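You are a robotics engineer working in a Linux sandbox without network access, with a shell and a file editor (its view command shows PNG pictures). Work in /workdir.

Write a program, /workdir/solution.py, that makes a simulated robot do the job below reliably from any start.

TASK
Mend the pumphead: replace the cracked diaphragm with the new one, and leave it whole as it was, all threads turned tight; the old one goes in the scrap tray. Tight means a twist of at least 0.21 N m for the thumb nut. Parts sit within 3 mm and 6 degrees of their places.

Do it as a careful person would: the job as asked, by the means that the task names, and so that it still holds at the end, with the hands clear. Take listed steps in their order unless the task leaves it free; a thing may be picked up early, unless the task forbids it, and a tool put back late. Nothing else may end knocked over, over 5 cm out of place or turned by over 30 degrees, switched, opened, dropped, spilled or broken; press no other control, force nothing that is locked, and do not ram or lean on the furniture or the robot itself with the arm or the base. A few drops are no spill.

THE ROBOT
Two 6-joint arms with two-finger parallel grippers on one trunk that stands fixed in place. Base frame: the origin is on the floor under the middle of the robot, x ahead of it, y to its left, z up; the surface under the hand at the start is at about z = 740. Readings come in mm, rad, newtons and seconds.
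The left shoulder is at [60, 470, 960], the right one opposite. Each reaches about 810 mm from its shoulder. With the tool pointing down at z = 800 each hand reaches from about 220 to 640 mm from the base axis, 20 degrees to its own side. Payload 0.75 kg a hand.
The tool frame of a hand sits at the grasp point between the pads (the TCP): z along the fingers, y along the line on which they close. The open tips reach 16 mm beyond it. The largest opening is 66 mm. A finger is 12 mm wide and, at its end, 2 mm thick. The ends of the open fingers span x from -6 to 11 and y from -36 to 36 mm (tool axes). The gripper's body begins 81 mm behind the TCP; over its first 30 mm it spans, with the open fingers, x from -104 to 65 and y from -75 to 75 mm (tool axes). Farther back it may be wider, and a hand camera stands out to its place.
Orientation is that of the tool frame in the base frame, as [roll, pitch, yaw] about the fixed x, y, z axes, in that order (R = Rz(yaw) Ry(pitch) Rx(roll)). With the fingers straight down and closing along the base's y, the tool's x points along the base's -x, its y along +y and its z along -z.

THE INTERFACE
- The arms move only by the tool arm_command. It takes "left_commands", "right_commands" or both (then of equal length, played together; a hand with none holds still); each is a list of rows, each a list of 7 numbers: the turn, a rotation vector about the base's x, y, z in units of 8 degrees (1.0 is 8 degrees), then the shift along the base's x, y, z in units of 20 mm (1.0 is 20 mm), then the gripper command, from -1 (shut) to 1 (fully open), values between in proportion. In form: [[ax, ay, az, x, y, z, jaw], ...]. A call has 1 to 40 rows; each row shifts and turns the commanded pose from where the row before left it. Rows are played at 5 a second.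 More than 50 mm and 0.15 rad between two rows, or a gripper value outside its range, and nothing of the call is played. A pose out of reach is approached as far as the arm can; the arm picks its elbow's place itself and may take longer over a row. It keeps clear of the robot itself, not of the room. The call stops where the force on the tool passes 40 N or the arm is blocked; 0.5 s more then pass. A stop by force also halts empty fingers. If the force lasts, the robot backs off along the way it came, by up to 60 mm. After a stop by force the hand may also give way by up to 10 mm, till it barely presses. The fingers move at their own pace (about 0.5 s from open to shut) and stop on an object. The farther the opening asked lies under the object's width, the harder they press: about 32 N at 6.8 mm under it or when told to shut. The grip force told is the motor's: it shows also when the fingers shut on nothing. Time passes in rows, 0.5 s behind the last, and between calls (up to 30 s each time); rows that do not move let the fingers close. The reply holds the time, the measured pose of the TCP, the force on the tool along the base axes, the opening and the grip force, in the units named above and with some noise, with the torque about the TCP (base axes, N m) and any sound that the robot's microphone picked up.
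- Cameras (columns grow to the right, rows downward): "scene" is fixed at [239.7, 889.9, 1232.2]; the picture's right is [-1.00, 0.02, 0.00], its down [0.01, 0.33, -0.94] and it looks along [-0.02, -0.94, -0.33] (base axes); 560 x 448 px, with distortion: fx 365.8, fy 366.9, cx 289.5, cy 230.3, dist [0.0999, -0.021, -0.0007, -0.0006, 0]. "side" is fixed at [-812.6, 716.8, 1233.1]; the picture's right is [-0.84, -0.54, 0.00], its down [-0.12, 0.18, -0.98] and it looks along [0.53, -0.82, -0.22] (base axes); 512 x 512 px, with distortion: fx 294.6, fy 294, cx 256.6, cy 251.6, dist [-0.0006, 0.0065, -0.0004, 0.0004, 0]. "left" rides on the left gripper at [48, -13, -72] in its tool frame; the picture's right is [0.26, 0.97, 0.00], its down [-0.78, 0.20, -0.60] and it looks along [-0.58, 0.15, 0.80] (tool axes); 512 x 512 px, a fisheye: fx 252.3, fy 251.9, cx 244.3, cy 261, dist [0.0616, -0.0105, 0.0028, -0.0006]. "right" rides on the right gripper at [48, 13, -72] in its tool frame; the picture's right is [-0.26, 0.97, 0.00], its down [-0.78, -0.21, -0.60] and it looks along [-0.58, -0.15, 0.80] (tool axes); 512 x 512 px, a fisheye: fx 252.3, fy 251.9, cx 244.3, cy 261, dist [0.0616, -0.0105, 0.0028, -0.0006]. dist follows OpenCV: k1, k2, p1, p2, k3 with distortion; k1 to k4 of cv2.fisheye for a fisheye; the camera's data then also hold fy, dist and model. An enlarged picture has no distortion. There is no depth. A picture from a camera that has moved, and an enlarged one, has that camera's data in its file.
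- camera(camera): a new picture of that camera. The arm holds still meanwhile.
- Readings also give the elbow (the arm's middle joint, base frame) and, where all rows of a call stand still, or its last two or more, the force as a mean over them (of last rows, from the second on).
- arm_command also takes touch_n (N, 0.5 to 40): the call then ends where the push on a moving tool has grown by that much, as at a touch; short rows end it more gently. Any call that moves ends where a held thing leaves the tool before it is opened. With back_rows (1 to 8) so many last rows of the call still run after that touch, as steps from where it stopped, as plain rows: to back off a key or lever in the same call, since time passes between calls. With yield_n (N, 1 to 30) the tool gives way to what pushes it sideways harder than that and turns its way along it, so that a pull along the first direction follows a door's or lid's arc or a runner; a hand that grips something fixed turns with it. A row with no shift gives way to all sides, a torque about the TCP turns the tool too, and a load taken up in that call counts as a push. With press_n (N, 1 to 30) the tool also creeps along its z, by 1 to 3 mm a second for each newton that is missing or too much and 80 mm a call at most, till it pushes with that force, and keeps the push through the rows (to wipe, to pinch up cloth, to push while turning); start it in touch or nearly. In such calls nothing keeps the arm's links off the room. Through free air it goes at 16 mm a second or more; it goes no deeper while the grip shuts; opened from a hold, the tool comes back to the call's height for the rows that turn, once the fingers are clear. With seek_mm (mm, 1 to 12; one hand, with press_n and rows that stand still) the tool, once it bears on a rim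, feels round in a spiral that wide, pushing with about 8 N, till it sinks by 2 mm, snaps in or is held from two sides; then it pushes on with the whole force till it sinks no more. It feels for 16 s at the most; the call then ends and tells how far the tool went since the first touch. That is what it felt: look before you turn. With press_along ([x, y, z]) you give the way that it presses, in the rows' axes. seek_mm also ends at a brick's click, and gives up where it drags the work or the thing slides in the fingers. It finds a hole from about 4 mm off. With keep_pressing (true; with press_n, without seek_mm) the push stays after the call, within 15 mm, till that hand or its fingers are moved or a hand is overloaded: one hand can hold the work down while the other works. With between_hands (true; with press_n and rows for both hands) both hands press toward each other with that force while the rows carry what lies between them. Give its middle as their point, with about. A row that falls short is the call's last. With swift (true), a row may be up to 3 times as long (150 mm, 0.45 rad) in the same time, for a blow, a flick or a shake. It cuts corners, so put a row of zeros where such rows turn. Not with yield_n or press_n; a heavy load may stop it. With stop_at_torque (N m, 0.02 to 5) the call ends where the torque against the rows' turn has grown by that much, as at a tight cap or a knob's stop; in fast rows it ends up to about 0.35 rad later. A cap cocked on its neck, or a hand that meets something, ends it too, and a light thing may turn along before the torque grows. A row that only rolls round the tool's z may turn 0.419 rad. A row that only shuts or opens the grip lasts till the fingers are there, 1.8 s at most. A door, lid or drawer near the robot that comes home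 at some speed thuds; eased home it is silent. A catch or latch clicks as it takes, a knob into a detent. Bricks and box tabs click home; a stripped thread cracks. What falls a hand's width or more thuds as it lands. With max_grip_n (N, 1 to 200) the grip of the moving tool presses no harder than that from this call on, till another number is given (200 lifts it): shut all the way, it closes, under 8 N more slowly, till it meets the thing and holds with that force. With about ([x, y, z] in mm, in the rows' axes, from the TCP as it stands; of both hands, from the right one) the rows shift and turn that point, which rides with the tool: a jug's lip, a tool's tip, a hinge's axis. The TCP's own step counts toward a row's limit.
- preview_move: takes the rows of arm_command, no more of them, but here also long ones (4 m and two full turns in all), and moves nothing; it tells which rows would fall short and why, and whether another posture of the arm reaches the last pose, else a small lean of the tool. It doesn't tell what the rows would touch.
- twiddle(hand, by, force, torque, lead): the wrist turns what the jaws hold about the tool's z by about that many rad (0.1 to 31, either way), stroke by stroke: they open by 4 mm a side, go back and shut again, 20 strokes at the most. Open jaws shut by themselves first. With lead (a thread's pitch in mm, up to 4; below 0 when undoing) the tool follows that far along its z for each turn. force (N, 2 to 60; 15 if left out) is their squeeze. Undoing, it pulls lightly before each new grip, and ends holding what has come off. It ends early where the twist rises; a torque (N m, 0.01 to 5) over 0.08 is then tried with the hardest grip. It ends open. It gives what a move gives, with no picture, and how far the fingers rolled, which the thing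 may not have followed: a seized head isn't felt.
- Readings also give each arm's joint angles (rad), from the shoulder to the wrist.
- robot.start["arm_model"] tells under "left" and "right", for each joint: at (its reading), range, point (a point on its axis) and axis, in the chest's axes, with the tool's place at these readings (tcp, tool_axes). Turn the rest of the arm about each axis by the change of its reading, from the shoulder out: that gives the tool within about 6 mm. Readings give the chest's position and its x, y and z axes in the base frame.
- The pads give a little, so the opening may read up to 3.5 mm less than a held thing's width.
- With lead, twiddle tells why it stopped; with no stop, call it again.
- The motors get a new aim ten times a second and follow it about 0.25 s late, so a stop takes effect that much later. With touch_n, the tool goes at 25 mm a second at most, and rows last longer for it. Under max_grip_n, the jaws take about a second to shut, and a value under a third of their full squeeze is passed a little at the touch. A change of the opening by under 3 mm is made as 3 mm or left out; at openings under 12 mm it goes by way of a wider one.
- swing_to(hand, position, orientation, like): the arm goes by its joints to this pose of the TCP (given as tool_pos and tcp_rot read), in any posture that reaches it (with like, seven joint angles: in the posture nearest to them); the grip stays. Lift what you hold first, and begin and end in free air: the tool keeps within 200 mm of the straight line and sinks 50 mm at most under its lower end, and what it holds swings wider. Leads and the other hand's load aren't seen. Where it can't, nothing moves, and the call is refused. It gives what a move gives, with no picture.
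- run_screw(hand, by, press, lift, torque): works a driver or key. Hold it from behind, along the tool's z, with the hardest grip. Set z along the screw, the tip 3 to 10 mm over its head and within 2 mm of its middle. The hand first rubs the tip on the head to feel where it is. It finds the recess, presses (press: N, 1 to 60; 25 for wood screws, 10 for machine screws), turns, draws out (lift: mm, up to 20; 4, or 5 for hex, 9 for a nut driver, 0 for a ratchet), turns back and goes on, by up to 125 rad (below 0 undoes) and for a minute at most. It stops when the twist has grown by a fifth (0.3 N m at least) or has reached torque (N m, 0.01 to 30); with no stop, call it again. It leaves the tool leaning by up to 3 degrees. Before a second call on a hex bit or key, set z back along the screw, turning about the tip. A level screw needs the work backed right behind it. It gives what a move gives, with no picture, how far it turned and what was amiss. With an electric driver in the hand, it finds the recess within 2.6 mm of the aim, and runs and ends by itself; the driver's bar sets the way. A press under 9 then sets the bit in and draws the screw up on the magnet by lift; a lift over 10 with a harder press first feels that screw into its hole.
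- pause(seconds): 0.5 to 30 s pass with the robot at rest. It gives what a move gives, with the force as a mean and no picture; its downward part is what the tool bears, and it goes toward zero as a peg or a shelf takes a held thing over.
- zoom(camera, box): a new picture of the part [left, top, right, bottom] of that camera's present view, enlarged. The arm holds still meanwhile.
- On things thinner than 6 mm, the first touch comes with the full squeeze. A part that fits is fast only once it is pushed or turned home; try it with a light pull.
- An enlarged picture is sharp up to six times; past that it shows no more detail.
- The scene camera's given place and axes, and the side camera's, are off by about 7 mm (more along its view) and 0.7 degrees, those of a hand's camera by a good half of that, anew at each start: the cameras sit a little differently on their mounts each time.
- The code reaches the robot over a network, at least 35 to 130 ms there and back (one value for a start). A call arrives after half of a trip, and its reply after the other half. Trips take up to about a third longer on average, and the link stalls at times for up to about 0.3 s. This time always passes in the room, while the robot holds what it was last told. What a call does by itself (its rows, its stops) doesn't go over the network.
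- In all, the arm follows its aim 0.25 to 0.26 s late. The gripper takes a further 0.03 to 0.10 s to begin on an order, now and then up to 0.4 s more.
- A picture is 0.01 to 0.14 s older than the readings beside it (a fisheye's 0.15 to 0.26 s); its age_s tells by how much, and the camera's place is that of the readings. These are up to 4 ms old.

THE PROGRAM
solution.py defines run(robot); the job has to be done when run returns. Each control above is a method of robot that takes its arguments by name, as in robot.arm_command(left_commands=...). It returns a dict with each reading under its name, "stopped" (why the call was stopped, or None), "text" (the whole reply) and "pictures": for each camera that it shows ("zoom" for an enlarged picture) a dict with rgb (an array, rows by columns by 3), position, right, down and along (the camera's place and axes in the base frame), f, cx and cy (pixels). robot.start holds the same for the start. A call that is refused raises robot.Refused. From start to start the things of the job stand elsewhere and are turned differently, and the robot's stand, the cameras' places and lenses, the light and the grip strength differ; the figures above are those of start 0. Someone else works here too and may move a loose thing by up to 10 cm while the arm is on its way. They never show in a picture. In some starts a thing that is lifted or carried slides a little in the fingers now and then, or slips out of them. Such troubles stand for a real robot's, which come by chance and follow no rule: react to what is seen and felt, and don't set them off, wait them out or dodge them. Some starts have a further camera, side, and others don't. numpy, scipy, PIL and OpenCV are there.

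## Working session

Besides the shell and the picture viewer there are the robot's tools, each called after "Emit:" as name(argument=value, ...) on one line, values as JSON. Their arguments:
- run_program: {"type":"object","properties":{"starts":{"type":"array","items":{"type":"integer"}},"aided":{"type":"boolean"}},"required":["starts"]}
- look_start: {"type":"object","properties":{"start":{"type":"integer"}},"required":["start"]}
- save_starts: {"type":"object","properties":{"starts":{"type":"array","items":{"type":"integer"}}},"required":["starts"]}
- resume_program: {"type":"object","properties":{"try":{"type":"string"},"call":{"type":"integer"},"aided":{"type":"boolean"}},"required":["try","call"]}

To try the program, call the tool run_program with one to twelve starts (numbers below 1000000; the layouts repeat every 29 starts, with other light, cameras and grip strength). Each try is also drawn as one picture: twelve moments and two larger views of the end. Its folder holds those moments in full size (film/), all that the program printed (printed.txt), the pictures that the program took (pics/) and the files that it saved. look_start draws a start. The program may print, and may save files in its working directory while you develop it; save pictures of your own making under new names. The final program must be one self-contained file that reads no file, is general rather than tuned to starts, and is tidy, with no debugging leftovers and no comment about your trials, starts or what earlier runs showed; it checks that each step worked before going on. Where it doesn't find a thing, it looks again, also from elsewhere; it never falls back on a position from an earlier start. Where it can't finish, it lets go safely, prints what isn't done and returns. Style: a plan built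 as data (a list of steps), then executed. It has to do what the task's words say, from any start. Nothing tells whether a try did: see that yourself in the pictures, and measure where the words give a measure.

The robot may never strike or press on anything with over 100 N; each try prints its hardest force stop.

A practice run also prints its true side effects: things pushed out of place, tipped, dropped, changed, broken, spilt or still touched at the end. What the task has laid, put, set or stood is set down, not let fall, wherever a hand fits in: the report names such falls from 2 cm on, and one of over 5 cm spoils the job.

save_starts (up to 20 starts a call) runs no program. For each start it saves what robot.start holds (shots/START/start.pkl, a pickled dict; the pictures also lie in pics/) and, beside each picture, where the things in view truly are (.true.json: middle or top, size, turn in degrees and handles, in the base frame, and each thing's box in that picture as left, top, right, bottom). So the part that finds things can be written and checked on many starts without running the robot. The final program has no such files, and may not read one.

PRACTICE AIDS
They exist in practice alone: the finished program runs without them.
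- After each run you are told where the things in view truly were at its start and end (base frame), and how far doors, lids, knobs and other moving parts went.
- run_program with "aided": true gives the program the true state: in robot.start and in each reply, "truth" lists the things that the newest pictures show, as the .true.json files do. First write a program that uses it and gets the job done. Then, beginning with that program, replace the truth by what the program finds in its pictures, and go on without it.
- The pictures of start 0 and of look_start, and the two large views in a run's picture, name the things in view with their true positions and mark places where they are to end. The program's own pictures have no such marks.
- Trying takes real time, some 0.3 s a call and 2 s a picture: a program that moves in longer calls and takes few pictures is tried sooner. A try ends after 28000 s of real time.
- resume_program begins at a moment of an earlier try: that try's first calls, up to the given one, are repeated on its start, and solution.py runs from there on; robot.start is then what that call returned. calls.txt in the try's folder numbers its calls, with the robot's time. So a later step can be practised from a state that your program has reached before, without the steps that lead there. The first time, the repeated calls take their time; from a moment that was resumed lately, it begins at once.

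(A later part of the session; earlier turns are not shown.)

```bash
                self.move(self.aloft(self.pose), self.leaned(raised(self.aloft(self.pose), 70)))
            self.read(self.robot.swing_to(hand=self.side, position=self.home[:3, 3].tolist(),
                                          orientation=Rotation.from_matrix(self.home[:3, :3]).as_euler("xyz").tolist()))
            self.aim, self.at_home = self.home, True

    def settle(self, goal, across=0.6, height=1.0, angle=0.7, tries=6):
        """Close in on a pose, each time with only those joints whose help outweighs their jerk."""
        weight = 1 / np.r_[across, across, height, np.radians([angle, angle, angle / 2])]
        for left in range(tries, -1, -1):
            T = self.pose
            error = weight * np.r_[goal[:3, 3] - T[:3, 3], rotvec(goal @ inv(T))]
            if not left or max(np.linalg.norm(error[:2]), *np.abs(error)) < 1:
                return
            nudged = [self.place(self.q + d) for d in np.eye(6) * 1e-4]
            J = np.array([weight * np.r_[N[:3, 3] - T[:3, 3], rotvec(N @ inv(T))] for N in nudged]).T / 1e-4
            choices = []
            for used in list(itertools.product((0, 1), repeat=6))[1:]:
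                A = J * used
                step = np.linalg.solve(A.T @ A + 100 * np.eye(6), A.T @ error)
                jerk = JERK * np.linalg.norm(A, axis=0)
                choices.append((np.sum((A @ step - error) ** 2) + jerk @ jerk, step))
            step = min(choices, key=lambda choice: choice[0])[1]
            target = self.q + step
            self.follow([target], gain=0.9)
            short = 0.4 * (target - self.q) * np.array([step > 4e-4, -1.0 * (step < -4e-4)])
            bound = 0.5 * self.softness(target)[1]
            self.lead = np.clip(self.lead + short, -bound, bound)

    def grip(self, opening, force=200):
        self.jaw = opening / 33 - 1
        self.play(np.zeros((3, 6)), max_grip_n=force)

    def roll(self, by, pace=0.36):
        """Turn only the wrist's last joint; seen from above, a positive angle is anticlockwise."""
        count = int(abs(by) / pace) + 1
        turn = -self.aim[:3, 2] * by
        self.aim = frame(self.aim[:3, 3], rot(turn) @ self.aim[:3, :3])
        self.play([np.r_[turn / count / np.radians(8), 0, 0, 0]] * count)

    def roll_to(self, angle, pace=0.36):
        self.roll(angle - self.unchain(self.aim)[5], pace)
E
python3 - <<'E'
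s=open('vis.py').read()
s=s.replace('''def ramp(x''','''def raised(T, height):
    return frame([0, 0, height]) @ T


def spun(T, angle):
    return T @ frame(R=rot([0, 0, angle]))


def tilt(T):
    return np.degrees(np.arccos(np.clip(T[2, 2], -1, 1)))


def ramp(x''')
s=s.replace('''        self.points, self.seen, self.normal, self.good, self.owner, self.miss = points, seen, normal, good, owner, miss
''','''        self.points, self.seen, self.normal, self.good, self.owner, self.miss = points, seen, normal, good, owner, miss  # dev

    def trust(self, mm, rad):
        """The matrix that weighs a deviation from this pose, which is no surer than so many mm and rad."""
        spread = 9 * np.linalg.inv(self.information + 1e-6 * np.eye(6)) + np.diag([mm] * 3 + [rad] * 3) ** 2
        return np.linalg.cholesky(np.linalg.inv(spread)).T


def best_fit(fits):
    return max(fits, key=lambda fit: fit.share)
''')
open('vis.py','w').write(s)
s=open('things.py').read()
s=s.replace("STUDS, STUD_TOP =","BENCH_HEIGHT = 740.0\nSTUDS, STUD_TOP =")
s=s.replace('''CELL = 2.5''','''@functools.lru_cache
def hand_points(opening):
    """Points all over the hand, in the tool's frame."""
    def block(x, y, z, step):
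        axes = [np.linspace(low, high, int(abs(high - low) / step) + 2) for low, high in (x, y, z)]
        return np.unique(np.stack(np.meshgrid(*axes), -1).reshape(-1, 3), axis=0)

    finger = np.vstack([block((-1.1 - 0.35 * h, 8.8 + 0.2 * h), (0.1 * h, 1.8 + 0.43 * h), (16 - h, 16 - h), 8)
                        for h in range(0, 64, 7)] + [block((-22, 31), (3, 28), (-80, -42), 12)]) + [0, opening / 2, 0]
    return np.vstack([finger, finger * [1, -1, 1], block((-22, 22), (-75, 75), (-111, -81), 16),
                      block((30, 65), (-35, 35), (-111, -66), 16), block((-104, -22), (-30, 30), (-150, -104), 20),
                      block((-32, 32), (-40, 40), (-230, -111), 25)])


CELL = 2.5''')
a=s.index("    def search("); b=s.index("    def bare_bench")
s=s[:a]+'''    def search(self, shape, floor=0.0, others=(), spread=(8, 8, 3, 1.5, 1.5, 6)):
        """Every good fit of the shape lying on the floor, the best first."""
        found = []
        for T in self.candidates(shape, floor):
            fit = best_fit(self.fit(shape.solids, T @ rest, spread, others) for rest in shape.rests)
            found.append(self.fit(shape.solids, fit.place, (4, 4, 2, 6, 6, 3), others))
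        return sorted((fit for fit in found if fit.share > 0.55 and fit.count > 20), key=lambda fit: -fit.share)

'''+s[b:]
open('things.py','w').write(s)
E
cat > job.py <<'E'


# ---------------------------------------------------------------- the workplace

SLOW = 1.6  # mm a row, wherever something may be touched
STROKE = 2.8  # rad of wrist roll to either side
THREAD_RUN = 7.5  # mm that a nut rises before it is free
TIGHT = 0.33  # N m


@dataclass(eq=False)
class Part:
    """A loose part: its seat on the pump, the height at which it enters that, and how it is gripped."""
    name: str
    shape: Shape
    seat: np.ndarray
    entry: float
    width: float
    grip_height: float
    pads: tuple
    force: float = 200
    seated: bool = True
    place: np.ndarray = None

    @property
    def round(self):
        return self.shape.turns == 1

    @property
    def opening(self):
        return min(round(self.width) + 14, 66)

    def grasp(self, pitch=0.0, turn=0.0):
        """The tool's pose in the part's frame; the fingers close along the part's x, unless turned."""
        R = rot(UP * turn) @ np.array([[0, 1, 0], [1, 0, 0], [0, 0, -1]]) @ rot([0, pitch, 0])
        return frame(UP * (self.grip_height + 4 * abs(pitch)), R) @ frame(-np.array(self.pads))

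    def footprint(self):
        """Points on the bench under the part and the open fingers."""
        cells = GRID[::2, ::2].reshape(-1, 2)
        cells = cells[np.linalg.norm(cells, axis=1) < 80]
        near = np.min([s.distance(np.insert(cells, 2, 11, axis=1)) for s in self.shape.solids], axis=0) < 3
        return cells[near | (np.linalg.norm(cells, axis=1) < self.opening / 2 + 6)]


def cell(points):
    """The grid's indices at these places."""
    return tuple(np.moveaxis(np.clip(np.rint(points[..., :2] / CELL) + len(GRID) // 2, 0, len(GRID) - 1).astype(int), -1, 0))


class Workplace:
    """What is known of the bench and of the things on it, and the looking that keeps it up to date."""

    def __init__(self, robot):
        self.arms = [Arm(robot, "left"), Arm(robot, "right")]
        self.pump, self.tray = np.eye(4), None
        self.views = []
        self.bare = self.heights = None
        self.parts = {part.name: part for part in [
            Part("outlet nut", NUT, frame([0, STUDS[1], 130]), STUD_TOP, 29, 11.5, (0.3, 0, 10.5)),
            Part("inlet nut", NUT, frame([0, STUDS[0], 130]), STUD_TOP, 29, 11.5, (0.3, 0, 10.5)),
            Part("head cover", COVER, frame(UP * 114), STUD_TOP, 56, 8, (3.5, 0, 12)),
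            Part("valve plate", PLATE, frame(UP * 94), STUD_TOP, 56, 9, (3.5, 0, 12)),
            Part("cracked diaphragm", OLD_DIAPHRAGM, frame(UP * 81), 91, 20, 19.5, (3.5, 0, 13), 22),
            Part("new diaphragm", NEW_DIAPHRAGM, frame(UP * 81), 91, 20, 19.5, (3.5, 0, 13), 22, seated=False)]}

    def things(self, but=None):
        """The solids and poses of all that stands on the bench."""
        parts = [(p.shape.solids, p.place) for p in self.parts.values() if p is not but and p.place is not None]
        return [(PUMP, self.pump)] + parts + ([] if self.tray is None else [(TRAY_WALLS, self.tray)])

    def use(self, arm):
        for other in self.arms:
            if other is not arm:
                other.go_home()
        return arm

    def nearest(self, T):
        return min(self.arms, key=lambda arm: arm.distance(T))

    def find_pump(self):
        for roll, y, arm in itertools.product((0, 1.3, -1.3, 2.6), (60, 220), self.arms):
            T = self.use(arm).upright([400, y * arm.outward, 300], roll)
            arm.move(frame(T[:3, 3], rot(0.45 * unit(np.cross(UP, arm.shoulder - T[:3, 3]))) @ T[:3, :3]))
            for fit in arm.look(check_mount=True).search(WHOLE_PUMP, spread=(20, 20, 20, 4, 4, 8)):
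                note("pump", fit.share, fit.count, twist(fit.place) * D)  # dev
                if fit.share > 0.72 and fit.count > 150:
                    yaw = np.arctan2(fit.place[1, 0], fit.place[0, 0])
                    return frame(apply(fit.place, UP * 100) * [1, 1, 0], rot(UP * yaw))
        raise Trouble("the pump is not in sight")

    def get_bearings(self, arm):
        """Look at the pump from several sides, to learn where this hand truly is."""
        toward = unit(self.use(arm).shoulder * [1, 1, 0])
        for back, aside, height, roll in ((150, 0, 250, 0), (40, 0, 215, 1), (130, 90, 205, 0.5), (130, -90, 205, -0.5),
                                          (40, 0, 215, -1), (20, 0, 230, -2.6), (20, 0, 230, 2.6)):
            arm.move(arm.lookout(toward * back + np.cross(UP, toward) * aside + UP * height, roll))
            view = arm.look(check_mount=True)
            rough = len(arm.pump_views) < 2
            fit = view.fit(WHOLE_PUMP.solids, view.roughly(WHOLE_PUMP.solids, self.pump),
                           (20, 20, 20, 4, 4, 5) if rough else (6, 6, 6, 1, 1, 1), reaches=(14, 10, 8, 6, 4, 2.5, 2))
            note("bearings", arm.side, fit.share, fit.count, twist(fit.place) * D)  # dev
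            if fit.share > 0.62 and fit.count > 100:
                arm.pump_views.append((arm.q, fit.pose, fit.trust(0.5, 0.002)))
                arm.calibrate()
                self.views.append(View(view.pic, arm.pose @ arm.mount, view.hand))
        note(arm.errors[18:] * D, np.degrees(arm.errors[6:12]))  # dev
        require(len(arm.pump_views) >= 4 and arm.finger_views, f"the {arm.side} hand could not get its bearings")

    def map_bench(self):
        """Where the bench is bare, and how tall the things behind the pump may be that hide it."""
        gap = PUMP[0].distance(np.insert(GRID, 2, 8, axis=-1))
        self.bare = sum(view.bare_bench((gap > 15) & (gap < 50)) for view in self.views) >= 2
        tray = TRAY.solids[0].distance(apply(inv(self.tray), np.insert(GRID, 2, 8, axis=-1)))
        behind = GRID @ self.arms[0].base[:2, 0] > 0
        depth = CELL * ndimage.distance_transform_edt(~self.bare & behind & (gap > 30) & (tray > 20))
        self.heights = np.where(depth > 28, np.minimum(2.5 * depth, 270), 0)

    def survey(self):
        """Find the pump, the scrap tray, the new diaphragm and the free bench."""
        self.views = []
        for arm in self.arms:
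            arm.stand, arm.pump_views = frame(-UP * BENCH_HEIGHT), []
            arm.errors[:18] = 0
            arm.go_home()
        pump = self.find_pump()
        for arm in self.arms:
            arm.stand = inv(pump) @ arm.stand
        for arm in sorted(self.arms, key=lambda arm: -arm.distance(self.pump)):
            self.get_bearings(arm)
        for part in self.parts.values():
            part.place = part.seat if part.seated else None
        self.tray = self.seek(TRAY, "scrap tray", self.pump, self.views)
        self.locate(self.parts["new diaphragm"], self.views)
        self.map_bench()

    def look_over(self, T, roll=0.0):
        arm = self.use(self.nearest(T))
        arm.travel(arm.lookout(np.r_[T[:2, 3], TRAVEL_HEIGHT], roll))
        if arm.jaw < 1 and not arm.part:
            arm.grip(66)
        return arm.look()

    def seek(self, shape, name, near, views=(), floor=0.0):
        """Find a thing in these views, else from more and more places; a look from right above must confirm it."""
        def lookouts():
            yield from views
            for radius, count in ((0, 2), (130, 4), (270, 6)):
                for k in range(count):
                    angle = 2 * np.pi * k / count
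                    yield self.look_over(frame(near[:3, 3] + rot(UP * angle) @ [0, radius, 0]), 2.2 * (k % 2))

        refuted = []
        for view in lookouts():
            for fit in view.search(shape, floor, self.things()):
                note("seen", name, fit.share, fit.count, fit.place[:3, 3], tilt(fit.place))  # dev
                if fit.share > 0.68 and all(np.linalg.norm(fit.place[:3, 3] - p) > 15 for p in refuted):
                    for again in self.look_over(fit.place).search(shape, floor, self.things()):
                        note("again", name, again.share, again.count, again.place[:3, 3], tilt(again.place))  # dev
                        if again.share > 0.62 and np.linalg.norm((again.place - fit.place)[:3, 3]) < 20:
                            return again.place
                    refuted.append(fit.place[:3, 3])
        raise Trouble(f"the {name} is not in sight")

    def locate(self, part, views=(), near=None):
        """Find a loose part anew. Of its two ways round, it has the one nearer to how it was."""
        last = next(T for T in (near, part.place, self.pump) if T is not None)
        part.place, part.seated = None, False
        place = self.seek(part.shape, part.name, last, views)
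        part.place = place if place[:3, 0] @ last[:3, 0] > 0 else spun(place, np.pi)

    def sight(self, arm, part):
        """Take a close look at a part where it is thought to be; tells whether it is there."""
        view = arm.look()
        lean = 0.7 if part.seated else 6 if tilt(part.place) > 8 else 2
        fit = view.fit(part.shape.solids, part.place, (5, 5, 4, lean, lean, 3), self.things(part),
                       reaches=(14, 10, 6, 4, 2.5, 2))
        note("sight", part.name, fit.share, fit.count, fit.place[:3, 3], tilt(fit.place), TRUE(part))  # dev
        if fit.share > 0.5 and fit.count > 20:
            part.place = fit.place
        return part.place is fit.place

    def sight_held(self, arm):
        """See how the part sits in the fingers; gives its pose."""
        part, view, pose = arm.part, arm.look(), arm.pose
        require(arm.opening > part.width - 6, f"the {part.name} slipped out of the fingers")
        fit = view.fit(part.shape.solids, pose @ arm.held, (3, 3, 3, 2, 2, 1), self.things())
        if fit.share < 0.65:
            slides = [frame(np.add(part.pads, [x, 0, z]), rot([0, pitch, 0])) @ frame(-np.array(part.pads))
                      for x, z, pitch in itertools.product((-5, 0, 5), (-3, 4), (-0.25, 0, 0.25))]
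            fit = best_fit([fit] + [view.fit(part.shape.solids, pose @ slide @ arm.held, (4, 4, 4, 8, 8, 3), self.things())
                                    for slide in slides])
        note("held", part.name, fit.share, fit.count, "slid", twist(inv(pose @ arm.held) @ fit.place) * D, "at", fit.place[:3, 3], tilt(fit.place), TRUE(part))  # dev
        if fit.share > 0.45:
            arm.held = inv(pose) @ fit.place
        return pose @ arm.held

    def cost(self, arm, T, part, rise=20):
        """How awkward it is for the hand to be at this pose and to rise from it; infinite if it can't."""
        if not (arm.reaches(T, part.opening) and arm.stretch(raised(T, rise)) < STRETCH - 2):
            return np.inf
        local = hand_points(part.opening)
        points, margin = apply(T, local), np.minimum(0.5 + 0.12 * (16 - local[:, 2]), 10)
        room = points[:, 2]
        for solids, place in self.things(part):
            if np.linalg.norm((place - T)[:2, 3]) < (320 if solids is PUMP else 160):
                inside = apply(inv(place), points)
                room = np.min([room] + [solid.distance(inside) for solid in solids], axis=0)
        if (room < margin).any():
            return np.inf
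        return (3 * max((self.heights[cell(points)] - points[:, 2]).max(), 0) + 8 * max(2 - (room / margin).min(), 0)
                + 0.3 * max(arm.stretch(raised(T, rise)) - 570, 0) + abs(arm.joints_for(T)[5]))

    def easiest(self, arm, part, place, grasp, rise=20):
        """The least cost of holding the part at a place, and its pose then: a round part may be spun."""
        options = [spun(place, a) for a in np.arange(24) * np.pi / 12] if part.round else [place]
        return min(((self.cost(arm, T @ grasp, part, rise), T) for T in options), key=lambda option: option[0])

    def spots(self, part, arms):
        """Free places on the bench for the part within reach of these arms, the best first."""
        bare = self.bare.copy()
        for other in self.parts.values():
            if other is not part and other.place is not None and not other.seated:
                taken = np.ones_like(bare)
                taken[cell(apply(other.place, np.insert(other.footprint(), 2, 11, axis=1)))] = False
                bare &= CELL * ndimage.distance_transform_edt(taken) > (22 if other.shape is NEW_DIAPHRAGM else 8)
        room = CELL * ndimage.distance_transform_edt(np.pad(bare, 1))[1:-1, 1:-1]
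        places = GRID[::4, ::4][room[::4, ::4] > 25]
        reach = np.array([np.linalg.norm(places - arm.shoulder[:2], axis=1) for arm in arms])
        effort = 0.1 * np.linalg.norm(places, axis=1) + 0.4 * (np.maximum(reach - 550, 0) + np.maximum(300 - reach, 0)).sum(0)
        options = []
        for angle in [0] if part.round else np.arange(-5, 7) * np.pi / 6:
            R = rot(UP * angle)
            clear = room[cell(places[:, None] + part.footprint() @ R[:2, :2].T)].min(1)
            options += [(e - 1.5 * min(c, 22) + 3 * abs(angle), frame([*p, 0], R))
                        for p, e, c, r in zip(places, effort, clear, reach.max(0)) if c > 5 and r < 592]
        return [T for _, T in sorted(options, key=lambda option: option[0])]


# ---------------------------------------------------------------- the work

class Job(Workplace):
    def choose(self, part, arms, place=None, rise=20):
        """The best arm and pose to grip the part with, such that it can be laid at the place; None if there's none."""
        pitches = np.radians([0, 9, -9, 18, -18, 28, -28] if part.round else [0, 7, -7, 14, -14])
        best, least = None, np.inf
        for arm, pitch, turn in itertools.product(arms, pitches, [0] if part.round else [0, np.pi]):
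            grasp, cost = part.grasp(pitch, turn), 30 * abs(pitch)
            if cost < least:
                taking, T = self.easiest(arm, part, part.place, grasp, self.way_out(part) if part.seated else 20)
                cost += taking
            if cost < least and place is not None:
                cost += self.easiest(arm, part, place, grasp, rise)[0]
            if cost < least:
                best, least = (arm, inv(part.place) @ T @ grasp), cost
        note("choose", part.name, least, best and (best[0].side, tilt(-best[1]), best[0].joints_for(part.place @ best[1])[5]))  # dev
        return best

    @staticmethod
    def way_out(part):
        return part.entry - part.seat[2, 3] + 8

    def close_on(self, arm, part, force):
        arm.grip(0, force)
        require(abs(arm.opening - part.width) < 4, f"the fingers missed the {part.name}")

    def take(self, arm, part):
        """The part is in the fingers now."""
        arm.part, arm.held = part, inv(arm.pose) @ part.place
        part.place, part.seated = None, False

    def let_go(self, arm):
        part = arm.part
        part.place, arm.part = arm.pose @ arm.held, None
        arm.grip(part.opening)

    def pick(self, arm, part, grasp):
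        """Grip the part, looking at it again on the way down, and lift it clear."""
        def approach(height):
            return arm.leaned(part.place @ raised(grasp, height), STRETCH)

        self.use(arm).travel(arm.leaned(raised(approach(20), 30)))
        arm.grip(part.opening if part.seated else min(part.opening + 10, 66))
        for height in (22, 14):
            if not self.sight(arm, part):
                raise Astray(part)
            arm.move(approach(height), step=6)
        arm.grip(part.opening)
        arm.settle(approach(14), across=1, height=2)
        arm.move(approach(1), step=SLOW)
        arm.settle(approach(0), across=0.8, height=1.2, angle=1)
        self.close_on(arm, part, part.force)
        start, seated = arm.pose, part.seated
        self.take(arm, part)
        seen = self.sight_held(arm)
        if seated:
            part.seat = inv(self.pump) @ (frame(seen[:3, 3]) if part.round else seen)
        arm.move(arm.leaned(raised(start, self.way_out(part) if seated else 20), STRETCH), step=2.5)
        self.sight_held(arm)

    def fetch(self, part, arms, place, rise=20):
        """Get the part into one of these hands so that it can be laid at the place, by way of the bench if need be."""
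        for _ in range(3):
            choice = self.choose(part, arms, place, rise)
            if choice:
                self.pick(choice[0], part, choice[1])
                return choice[0]
            choice = self.choose(part, self.arms)
            require(choice, f"no hand can get at the {part.name}")
            self.pick(choice[0], part, choice[1])
            self.put_aside(choice[0], [min(arms, key=lambda arm: arm.distance(place))])
        raise Trouble(f"the {part.name} could not be handed over")

    def set_down(self, arm, place):
        """Lower the part till it rests at the place, and let go; tells whether the place was free."""
        part = arm.part
        arm.travel(arm.leaned(raised(place, 50) @ inv(arm.held)))
        self.sight_held(arm)
        arm.move(arm.leaned(raised(place, 32) @ inv(arm.held), STRETCH), step=5)
        for height in (17, 5):
            arm.move(arm.leaned(raised(place, height) @ inv(arm.held), STRETCH), step=SLOW)
            seen = self.sight_held(arm)
            if seen[2, 3] > place[2, 3] + height + 6:
                arm.move(arm.leaned(raised(arm.pose, 30)), step=5)
                return False
        arm.settle(raised(place, 4) @ inv(arm.held), across=2, height=1.5, angle=1, tries=3)
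        for height in (-1.5, -4, -6.5):
            arm.move(raised(place, height) @ inv(arm.held), step=SLOW)
            note("down", height, (arm.pose @ arm.held)[:3, 3], arm.force)  # dev
            if (arm.pose @ arm.held)[2, 3] > place[2, 3] + height + 2:
                break
        self.let_go(arm)
        arm.move(arm.leaned(raised(arm.pose, 40), STRETCH), step=5)
        if not self.sight(arm, part):
            self.locate(part)
        return True

    def put_aside(self, arm, takers=()):
        """Set the held part down on free bench, where the takers reach it too."""
        part, tried = arm.part, []
        for limit in (25, 150):
            for spot in self.spots(part, [arm, *takers]):
                if all(np.abs(spot - T).max() > 15 or np.abs(spot - T)[:3, :3].max() > 0.1 for T in tried):
                    tried.append(spot)
                    cost, place = self.easiest(arm, part, spot, inv(arm.held))
                    if cost < limit:
                        note("spot", part.name, cost, len(tried), twist(place) * D)  # dev
                        if self.set_down(arm, place):
                            return
                        self.bare &= np.linalg.norm(GRID - place[:2, 3], axis=2) > 30
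                        raise Trouble("something lies in the way")
            tried = []
        raise Trouble(f"there is no room for the {part.name}")

    def take_off(self, part):
        """Lift a part off the studs and lay it on the bench."""
        if part.seated:
            self.put_aside(self.fetch(part, [self.nearest(part.place)], None))

    def scrap(self, part):
        """Lay the part in the scrap tray."""
        if not self.in_tray(part):
            tray, self.tray = self.tray, None
            self.tray = self.seek(TRAY, "scrap tray", tray)
            place = raised(frame(self.tray[:3, 3] * [1, 1, 0]), TRAY_FLOOR)
            arm = self.fetch(part, self.arms, place, 30)
            self.parts["new diaphragm"].seat = part.seat
            arm.travel(arm.lookout(np.r_[place[:2, 3], TRAVEL_HEIGHT]))
            for fit in arm.look().search(TRAY)[:1]:
                self.tray, place = fit.place, frame([*fit.place[:2, 3], TRAY_FLOOR])
            cost, place = self.easiest(arm, part, place, inv(arm.held))
            require(cost < np.inf and self.set_down(arm, place), "the scrap tray is out of reach")
            require(self.in_tray(part), f"the {part.name} is not in the tray")

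    def in_tray(self, part):
        return (np.abs(apply(inv(self.tray) @ part.place, UP * 12) - UP * 15) < (35, 27, 12)).all()

    def feel_in(self, arm, seat, depth):
        """Lower the part at its seat, then at places all round, until it sinks in; gives the seat as it was felt."""
        part = arm.part
        over = part.entry - part.nominal
        for offset in SEARCH:
            place = frame([*offset, 0]) @ seat
            arm.move(raised(place, over + 4) @ inv(arm.held), step=SLOW)
            self.sight_held(arm)
            arm.settle(raised(place, over + 3) @ inv(arm.held), across=0.35, height=1.2, angle=0.5, tries=8)
            before = (arm.pose @ arm.held - seat)[:3, 3]  # dev
            arm.move(raised(place, over - depth) @ inv(arm.held), step=SLOW)
            note("peck", part.name, offset, "before", before, "after", (arm.pose @ arm.held - seat)[:3, 3] - UP * over, arm.force)  # dev
            seen = self.sight_held(arm)
            if seen[2, 3] < seat[2, 3] + over - depth / 2 and tilt(inv(seat) @ seen) < 3:
                return frame((seen - seat)[:3, 3] * [1, 1, 0]) @ seat
        raise Trouble(f"the {part.name} does not go in")

    def put_in(self, part):
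        """Bring a part to its seat on the pump and press it home."""
        if not part.seated:
            rise = self.way_out(part)
            arm = self.fetch(part, [self.nearest(self.pump)], self.pump @ part.seat, rise)
            cost, seat = self.easiest(arm, part, self.pump @ part.seat, inv(arm.held), rise)
            require(cost < np.inf, f"the {part.name} sits badly in the fingers")
            arm.travel(arm.leaned(raised(seat, STUD_TOP + 22 - seat[2, 3]) @ inv(arm.held)))
            self.sight_held(arm)
            arm.move(raised(seat, rise) @ inv(arm.held), step=3)
            felt = self.feel_in(arm, seat, 6)
            for shift in [(0, 0), *SEARCH[1:7]]:
                arm.move(frame([*shift, -4]) @ felt @ inv(arm.held), step=SLOW)
                note("home", (arm.pose @ arm.held - seat)[:3, 3], arm.force)  # dev
                if self.sight_held(arm)[2, 3] < seat[2, 3] + 1.5:
                    break
            else:
                raise Trouble(f"the {part.name} jams")
            self.let_go(arm)
            part.seated = True
            arm.move(arm.leaned(raised(arm.pose, 25), STRETCH), step=4)
            self.check_seated(arm, part)

    def check_seated(self, arm, part):
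        require(self.sight(arm, part), f"the {part.name} is not to be seen on the pump")
        off = inv(self.pump @ part.seat) @ part.place
        require(np.linalg.norm(off[:3, 3]) < 2.8 and tilt(off) < 4, f"the {part.name} is not in its place")

    def over_nut(self, arm, nut, position, roll):
        """The pose at which the wrist rolls a nut that stands at this position."""
        T = arm.upright(position + UP * nut.grip_height, roll) @ frame(-np.array(nut.pads))
        T = arm.leaned(T, STRETCH - 2)
        return spun(T, arm.joints_for(T)[5] - roll)

    def reach_nut(self, arm, nut, roll):
        """Bring the open fingers down round a nut on its stud."""
        self.use(arm).travel(self.over_nut(arm, nut, nut.place[:3, 3] + UP * 40, roll))
        arm.grip(nut.opening)
        for height in (20, 14):
            if not self.sight(arm, nut):
                raise Astray(nut)
            arm.move(self.over_nut(arm, nut, nut.place[:3, 3] + UP * height, roll), step=5)
        arm.settle(self.over_nut(arm, nut, nut.place[:3, 3] + UP * 14, roll), across=1.2, height=2, angle=1.5)
        arm.move(self.over_nut(arm, nut, nut.place[:3, 3] + UP, roll), step=SLOW)

    def grip_nut(self, arm, nut, roll, force):
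        """Open, roll back and take a new hold of a nut on its stud; gives its height."""
        arm.grip(nut.opening)
        arm.roll_to(roll)
        if not self.sight(arm, nut):
            raise Astray(nut)
        arm.settle(self.over_nut(arm, nut, nut.place[:3, 3], roll), across=0.9, height=1.2, angle=1.2)
        self.close_on(arm, nut, force)
        return nut.place[2, 3]

    def comes_up(self, arm, nut):
        """Pull lightly at the gripped nut; if it holds, go back."""
        start = arm.pose
        self.sight(arm, nut)
        before = nut.place
        for height in (4, 7):
            arm.move(arm.leaned(raised(start, height), STRETCH), step=SLOW)
            if arm.pose[2, 3] > start[2, 3] + 3:
                break
        nut.place = raised(before, arm.pose[2, 3] - start[2, 3])
        self.sight(arm, nut)
        note("pull", arm.pose[2, 3] - start[2, 3], nut.place[2, 3] - before[2, 3], arm.force)  # dev
        if nut.place[2, 3] > before[2, 3] + 2.2:
            return True
        arm.move(start, step=SLOW)
        return False

    def unscrew(self, nut):
        """Turn a nut off its stud and lay it on the bench."""
        if nut.seated:
            arm = self.nearest(nut.place)
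            self.reach_nut(arm, nut, -STROKE)
            for stroke in range(14):
                height = self.grip_nut(arm, nut, -STROKE, 200 if stroke == 0 else 14)
                arm.roll_to(STROKE)
                if height > nut.nominal + THREAD_RUN - 3:
                    self.sight(arm, nut)
                    nut.seat = inv(self.pump) @ frame([*nut.place[:2, 3], nut.nominal])
                    if self.comes_up(arm, nut):
                        break
            else:
                raise Trouble(f"the {nut.name} does not come off")
            self.close_on(arm, nut, nut.force)
            self.take(arm, nut)
            arm.move(arm.leaned(raised(arm.pose, 12), STRETCH), step=SLOW)
            self.sight_held(arm)
            self.put_aside(arm)

    def start_thread(self, arm, nut):
        """Stand the nut on its stud and turn it until a light pull no longer lifts it."""
        tip = (self.pump @ nut.seat)[:3, 3] + UP * THREAD_RUN

        def holding_at(position):
            T = self.over_nut(arm, nut, position, STROKE)
            return frame(position - (T @ arm.held)[:3, 3]) @ T

        self.fetch(nut, [arm], None)
        arm.travel(holding_at(tip + UP * 25))
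        for offset in SEARCH:
            target = tip + [*offset, 0]
            arm.move(holding_at(target + UP * 8), step=3)
            self.sight_held(arm)
            arm.settle(holding_at(target + UP * 5), across=0.35, height=1.2, tries=8)
            before = (arm.pose @ arm.held)[:3, 3] - tip  # dev
            arm.move(holding_at(target - UP * 4), step=SLOW)
            note("stand", offset, before, self.sight_held(arm)[:3, 3] - tip, arm.force)  # dev
            arm.grip(0, 14)
            arm.roll_to(-STROKE, 0.2)
            note("turned", arm.torque, arm.force)  # dev
            nut.place = self.sight_held(arm)
            if not self.comes_up(arm, nut):
                arm.part, nut.seated = None, True
                return
            self.take(arm, nut)
            arm.move(arm.leaned(raised(arm.pose, 5), STRETCH), step=SLOW)
            arm.roll_to(STROKE)
        raise Trouble(f"the {nut.name} does not take its thread")

    def screw_on(self, nut):
        """Put a nut on its stud, run it down with a light grip and turn it tight."""
        arm = self.nearest(self.pump @ nut.seat)
        if nut.seated:
            self.reach_nut(arm, nut, STROKE)
        else:
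            self.start_thread(arm, nut)
        for _ in range(12):
            self.grip_nut(arm, nut, STROKE, 6)
            arm.roll_to(-STROKE)
            note("ran", arm.torque, (arm.q - arm.unchain(arm.aim))[5] * 1e3, arm.opening, arm.pose[:3, 3], arm.force)  # dev
            if arm.torque > 0.09:
                break
        self.grip_nut(arm, nut, 1.0, 200)
        for _ in range(60):
            arm.roll(-0.015)
            note("tight", arm.torque, (arm.q - arm.unchain(arm.aim))[5] * 1e3, arm.q[5] * 1e3, arm.force)  # dev
            if arm.torque > TIGHT:
                break
        else:
            raise Trouble(f"the {nut.name} does not get tight")
        arm.grip(nut.opening)
        arm.move(arm.leaned(raised(arm.pose, 22), STRETCH), step=4)
        self.check_seated(arm, nut)

    def stand_clear(self):
        for arm in self.arms:
            arm.go_home()

    def recover(self, trouble):
        """After a failed attempt: get the hands free and up, and find what has gone astray."""
        raise trouble  # dev


PLAN = [
    ("look over the bench", Job.survey, None),
    ("unscrew", Job.unscrew, "outlet nut"),
    ("unscrew", Job.unscrew, "inlet nut"),
    ("lift off", Job.take_off, "head cover"),
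    ("lift off", Job.take_off, "valve plate"),
    ("scrap", Job.scrap, "cracked diaphragm"),
    ("put in", Job.put_in, "new diaphragm"),
    ("put back", Job.put_in, "valve plate"),
    ("put back", Job.put_in, "head cover"),
    ("screw on", Job.screw_on, "inlet nut"),
    ("screw on", Job.screw_on, "outlet nut"),
    ("take the hands away", Job.stand_clear, None),
]
E
python3 - <<'E'
s=open('job.py').read()
s=s.replace('''    @property
    def round(self):''','''    def __post_init__(self):
        self.nominal = self.seat[2, 3]

    @property
    def round(self):''')
s=s.replace("return part.entry - part.seat[2, 3] + 8","return part.entry - part.nominal + 8")
s=s.replace('''TIGHT = 0.33  # N m
''','''TIGHT = 0.33  # N m
SEARCH = [(radius * np.cos(a), radius * np.sin(a)) for radius, count in ((0, 2), (1.0, 6), (2.0, 10))
          for a in np.arange(count) * 2 * np.pi / count]


class Astray(Trouble):
    """A part is not where it was."""

    def __init__(self, part):
        super().__init__(f"the {part.name} is not where it was")
        self.part = part
''')
open('job.py','w').write(s)
s=open('things.py').read()
s=s.replace('''WHOLE_PUMP = ''','''TRAY_FLOOR = 4.0
TRAY_WALLS = [Box(RED, (-60, 60), (-50, 50), (0, TRAY_FLOOR)),
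              *[Box(RED, x, (-50, 50), (0, 25)) for x in ((-60, -55), (55, 60))],
              *[Box(RED, (-60, 60), y, (0, 25)) for y in ((-50, -45), (45, 50))]]
WHOLE_PUMP = ''')
s=s.replace('''    def candidates(''','''    def roughly(self, solids, guess, far=22):
        """The guess, turned about the camera so that its green and gold lie on those of the picture."""
        T = inv(self.camera) @ guess
        paint = cast([(solids, T), *self.hand], self.pic.rays(self.coarse).reshape(-1, 3))[1].reshape(self.coarse.shape[:2])
        masks, score = CUE[paint, :2].astype(np.float32), 0
        if not masks.any():
            return guess
        for cue, weight in ((0, 1), (1, 3)):
            seen = np.pad(cv2.resize(self.pic.cues[..., cue], paint.shape[::-1], interpolation=cv2.INTER_AREA), far)
            mask = masks[..., cue] - cv2.GaussianBlur(masks[..., cue], (0, 0), 5)
            score = score + weight * cv2.matchTemplate(seen, mask, cv2.TM_CCORR)
        shift = 4 * (np.array(np.unravel_index(score.argmax(), score.shape))[::-1] - far)
        middle = self.coarse[masks.any(2)].mean(0)
        return self.camera @ frame(R=rot(np.cross(self.pic.rays(middle), self.pic.rays(middle + shift)))) @ T

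    def candidates(''')
s=s.replace('''        self.pic, self.camera, self.hand = pic, camera, hand
''','''        self.pic, self.camera, self.hand = pic, camera, hand
        self.coarse = np.dstack(np.meshgrid(*[np.arange(0, n, 4) + 1.5 for n in pic.rgb.shape[1::-1]]))
''')
s=s.replace('''        uv = np.dstack(np.meshgrid(*[np.arange(0, n, 4) + 1.5 for n in self.pic.rgb.shape[1::-1]]))
        depth = cast(self.hand, self.pic.rays(uv).reshape(-1, 3))[0].reshape(uv.shape[:2])
        clear = ndimage.binary_erosion(np.isinf(depth) & self.pic.shows(uv))''','''        depth = cast(self.hand, self.pic.rays(self.coarse).reshape(-1, 3))[0].reshape(self.coarse.shape[:2])
        clear = ndimage.binary_erosion(np.isinf(depth) & self.pic.shows(self.coarse))''')
open('things.py','w').write(s)
E
cat >> log.py <<'E'
import sys,copy,traceback
D=np.r_[1,1,1,57.3,57.3,57.3]
def WHO(): return sys._getframe(2).f_code.co_name+'<'+sys._getframe(3).f_code.co_name
ORIGIN=[None]
def TRUE(part):
    if ORIGIN[0] is None: return ''
    n='nut' if 'nut' in part.name else part.name
    return 'true '+' '.join(f'{np.rint(np.array(c)-ORIGIN[0]).astype(int)} y{y:.0f} t{t}' for c,y,t in truth(n))
E
cat > devrun.py <<'E'


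SHAPES={k:v for k,v in globals().items() if isinstance(v,Shape)}
def dump(job):
    d={k:v for k,v in vars(job).items() if k not in('arms','parts','views')}
    d['arms']=[{k:(v.name if isinstance(v,Part) else v) for k,v in vars(a).items() if k!='robot'} for a in job.arms]
    d['parts']={n:{k:v for k,v in vars(p).items() if k!='shape'} for n,p in job.parts.items()}; d['origin']=ORIGIN[0]; d['start']={k:v for k,v in START[0].items()}
    return d
def restore(job,d):
    d=copy.deepcopy(d); ORIGIN[0]=d.pop('origin'); d.pop('start')
    for n,p in d.pop('parts').items(): vars(job.parts[n]).update(p)
    for a,s in zip(job.arms,d.pop('arms')): vars(a).update(s); a.part=a.part and job.parts[a.part]
    vars(job).update(d)
START=[None]
def run(robot):
    robot=Log(robot); first=0; t0=time.time()
    if RESUME:
        first,state=RESUME[1],pickle.load(open(f'/workdir/runs/{RESUME[0]}/state{RESUME[1]}.pkl','rb')); robot.start=state['start']
    elif truth('head cover'): ORIGIN[0]=np.r_[truth('head cover')[0][0][:2],740]
    START[0]=dict(robot.start); START[0]['pictures']={k:v for k,v in robot.start['pictures'].items() if k in('left','right')}
    job=Job(robot)
    if RESUME: restore(job,state)
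    for k,step in list(enumerate(PLAN))[first:LAST]:
        pickle.dump(dump(job),open(f'state{k}.pkl','wb')); note('=== STEP',k,step[0],step[2],round(time.time()-t0),round(time.process_time()))
        try:
            if 'carry_out' in globals():
                if not carry_out(job,step): print('GAVE UP',step[0],step[2]); return
            else: step[1](job,*([job.parts[step[2]]] if step[2] else []))
        except Exception as e:
            note(traceback.format_exc()); print('FAILED',step[0],step[2],repr(e)); return
    note('=== END',round(time.time()-t0),round(time.process_time())); print('DONE')
E
cat > mk.sh <<'E'
#!/bin/bash
# mk.sh [run step [last]]
cd /workdir/dev
cat log.py head.py vis.py things.py arm.py job.py > lib.py
cp lib.py ../solution.py
if [ -n "$2" ]; then echo "RESUME=('$1',$2)"; grep "=== STEP $2 " ../runs/$1/notes.txt >&2; else echo "RESUME=None"; fi >> ../solution.py
echo "LAST=${3:-99}" >> ../solution.py
cat devrun.py >> ../solution.py; cat devrun.py >> lib.py
python3 -c "import lib"
E
chmod +x mk.sh; ./mk.sh; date
```

```text
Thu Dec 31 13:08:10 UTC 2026
```

Emit:
run_program(starts=[17], aided=true)

```text
start 17: the program ran to its end; ended at 130 s after 70 calls; force stops 0; side effects: none; picture: runs/014_start17/film.png
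truly, at the start (base frame, mm): new diaphragm middle [274.0, -43.0, 752.0], turned 38.0 degrees; valve plate middle [382.0, -30.0, 844.0], turned -90.0 degrees; head cover middle [382.0, -30.0, 862.0], turned -90.0 degrees; thumb nut middle [382.0, 9.0, 878.0], turned -90.0 degrees; thumb nut middle [382.0, -69.0, 878.0], turned -90.0 degrees; scrap tray top [392.0, -265.0, 744.0], turned 90.0 degrees; spare pump middle [382.0, -70.0, 810.0], turned -90.0 degrees; spares block middle [382.0, 140.0, 748.0], turned -90.0 degrees; blue plug middle [403.0, 300.0, 746.0], turned 90.0 degrees; blue lead middle [308.0, 323.0, 743.0]; blue plug middle [403.0, 346.0, 746.0], turned 90.0 degrees; scrap tray middle [392.0, -265.0, 752.0], turned -90.0 degrees; leaflet middle [721.0, -23.0, 873.0], turned -76.0 degrees; blue plug middle [403.0, 395.0, 746.0], turned 90.0 degrees
truly, at the end (base frame, mm): new diaphragm middle [274.0, -43.0, 752.0], turned 38.0 degrees; valve plate middle [382.0, -30.0, 844.0], turned -90.0 degrees; head cover middle [382.0, -30.0, 862.0], turned -90.0 degrees; thumb nut middle [382.0, 9.0, 878.0], turned -90.0 degrees; thumb nut middle [382.0, -69.0, 878.0], turned -90.0 degrees; scrap tray top [392.0, -265.0, 744.0], turned 90.0 degrees; spare pump middle [382.0, -70.0, 810.0], turned -90.0 degrees; scrap tray middle [392.0, -265.0, 752.0], turned -90.0 degrees; spares block middle [382.0, 140.0, 748.0], turned -90.0 degrees; blue lead middle [308.0, 418.0, 743.0]; blue plug middle [403.0, 395.0, 746.0], turned 90.0 degrees; blue plug middle [403.0, 441.0, 746.0], turned 90.0 degrees; blue plug middle [403.0, 346.0, 746.0], turned 90.0 degrees; blue lead middle [308.0, 323.0, 743.0]; blue plug middle [403.0, 488.0, 746.0], turned 90.0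 degrees; blue plug middle [403.0, 300.0, 746.0], turned 90.0 degrees
truly, parts that move: brown mailer left inner wall turns from 90 (shut) to 0 (open) degrees: 0 at the start, 0 to 0 on the way, 0 at the end; brown mailer left wall top turns from 90 (shut) to 0 (open) degrees: 0 at the start, 0 to 0 on the way, 0 at the end; brown mailer left outer wall turns from 90 (shut) to 0 (open) degrees: -0 at the start, -0 to -0 on the way, -0 at the end; brown mailer left front ear turns from 90 (shut) to 0 (open) degrees: -0 at the start, -0 to -0 on the way, -0 at the end; brown mailer left back ear turns from 90 (shut) to 0 (open) degrees: 0 at the start, 0 to 0 on the way, 0 at the end
FAILED unscrew outlet nut Trouble('the right arm fell short')
```

```bash
cd /workdir; grep -v fingers runs/014_start17/notes.txt | cut -c1-200 | head -60
```

```text
0 === STEP 0 look over the bench None 0 0
5 pump 0.92 702 [375.99 -38.97   3.53  -1.52   0.74   0.11]
8 bearings left 0.86 732 [-3.19 -2.9   0.42 -1.52  1.35 -0.08]
11 bearings left 0.87 644 [ 0.36  0.58  0.45 -0.19 -0.01  0.14]
14 bearings left 0.82 839 [-0.28  0.04  0.29  0.04  0.27 -0.03]
17 bearings left 0.9 516 [-0.02  0.5   0.31 -0.   -0.32  0.04]
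20 bearings left 0.86 500 [ 0.74  1.26  0.23  0.23 -0.05  0.03]
23 bearings left 0.92 521 [ 1.01 -0.6   0.9  -0.2  -0.29  0.04]
27 bearings left 0.86 356 [-0.51 -0.06  0.08 -0.01  0.18  0.04]
27 [ 0.19  5.47  1.13 -0.05 -0.33 -0.08] [ 0.    0.17 -0.08 -1.8   0.68  0.63]
32 bearings right 0.78 687 [  6.3  -11.08  -7.47  -2.35   1.3   -1.73]
35 bearings right 0.85 476 [-0.81  2.14  1.21  0.11 -0.69  0.02]
38 bearings right 0.81 425 [ 0.09 -0.18 -0.33 -0.26  0.08  0.02]
41 bearings right 0.78 672 [-1.11  0.2  -0.82  0.    0.56 -0.04]
44 bearings right 0.82 630 [-1.12  0.89 -0.01  0.18  0.16 -0.11]
47 bearings right 0.91 381 [ 0.5   0.31  0.28 -0.01 -0.42  0.04]
51 bearings right 0.9 463 [ 0.59  0.12 -0.35 -0.03 -0.16  0.1 ]
51 [-1.52  3.13  5.37 -0.2  -0.63  0.3 ] [ 0.   -0.12 -0.08  0.48 -1.68 -1.99]
51 seen scrap tray 0.65 82 [  11.58 -242.26   -3.46] 3.85
51 seen scrap tray 0.84 81 [  10.44 -243.99   -1.36] 4.22
54 again scrap tray 0.9 159 [  10.   -235.43   -0.74] 0.81
54 seen new diaphragm 1.0 141 [-107.86  -13.54    1.72] 2.47
57 again new diaphragm 1.0 138 [-107.72  -13.48    1.81] 2.24
57 === STEP 1 unscrew outlet nut 86 14
61 sight outlet nut 0.9 80 [ -0.22 -39.13 129.23] 0.14 true [  0  39 138] y-90 t0 [  0 -39 138] y-90 t0
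64 sight outlet nut 0.9 82 [  0.08 -39.01 130.07] 0.21 true [  0  39 138] y-90 t0 [  0 -39 138] y-90 t0
70   >> arm_command {} None ['right hand out of reach, approached as far as the arm can: row 3 (row 3: joint 6 at its end (1 is at the shoulder); short by 1.0 mm and 0.192 rad)']
70 Traceback (most recent call last):
  File "solution.py", line 1426, in run
    else: step[1](job,*([job.parts[step[2]]] if step[2] else []))
          ~~~~~~~^^^^^^^^^^^^^^^^^^^^^^^^^^^^^^^^^^^^^^^^^^^^^^^^
  File "solution.py", line 1304, in unscrew
    height = self.grip_nut(arm, nut, -STROKE, 200 if stroke == 0 else 14)
  File "solution.py", line 1274, in grip_nut
    arm.roll_to(roll)
    ~~~~~~~~~~~^^^^^^
  File "solution.py", line 818, in roll_to
    self.roll(angle - self.unchain(self.aim)[5], pace)
    ~~~~~~~~~^^^^^^^^^^^^^^^^^^^^^^^^^^^^^^^^^^^^^^^^^
  File "solution.py", line 815, in roll
    self.play([np.r_[turn / count / np.radians(8), 0, 0, 0]] * count)
    ~~~~~~~~~^^^^^^^^^^^^^^^^^^^^^^^^^^^^^^^^^^^^^^^^^^^^^^^^^^^^^^^^
  File "solution.py", line 724, in play
    raise Trouble(reply["stopped"] or f"the {self.side} arm fell short")
<run_path>.Trouble: the right arm fell short
```

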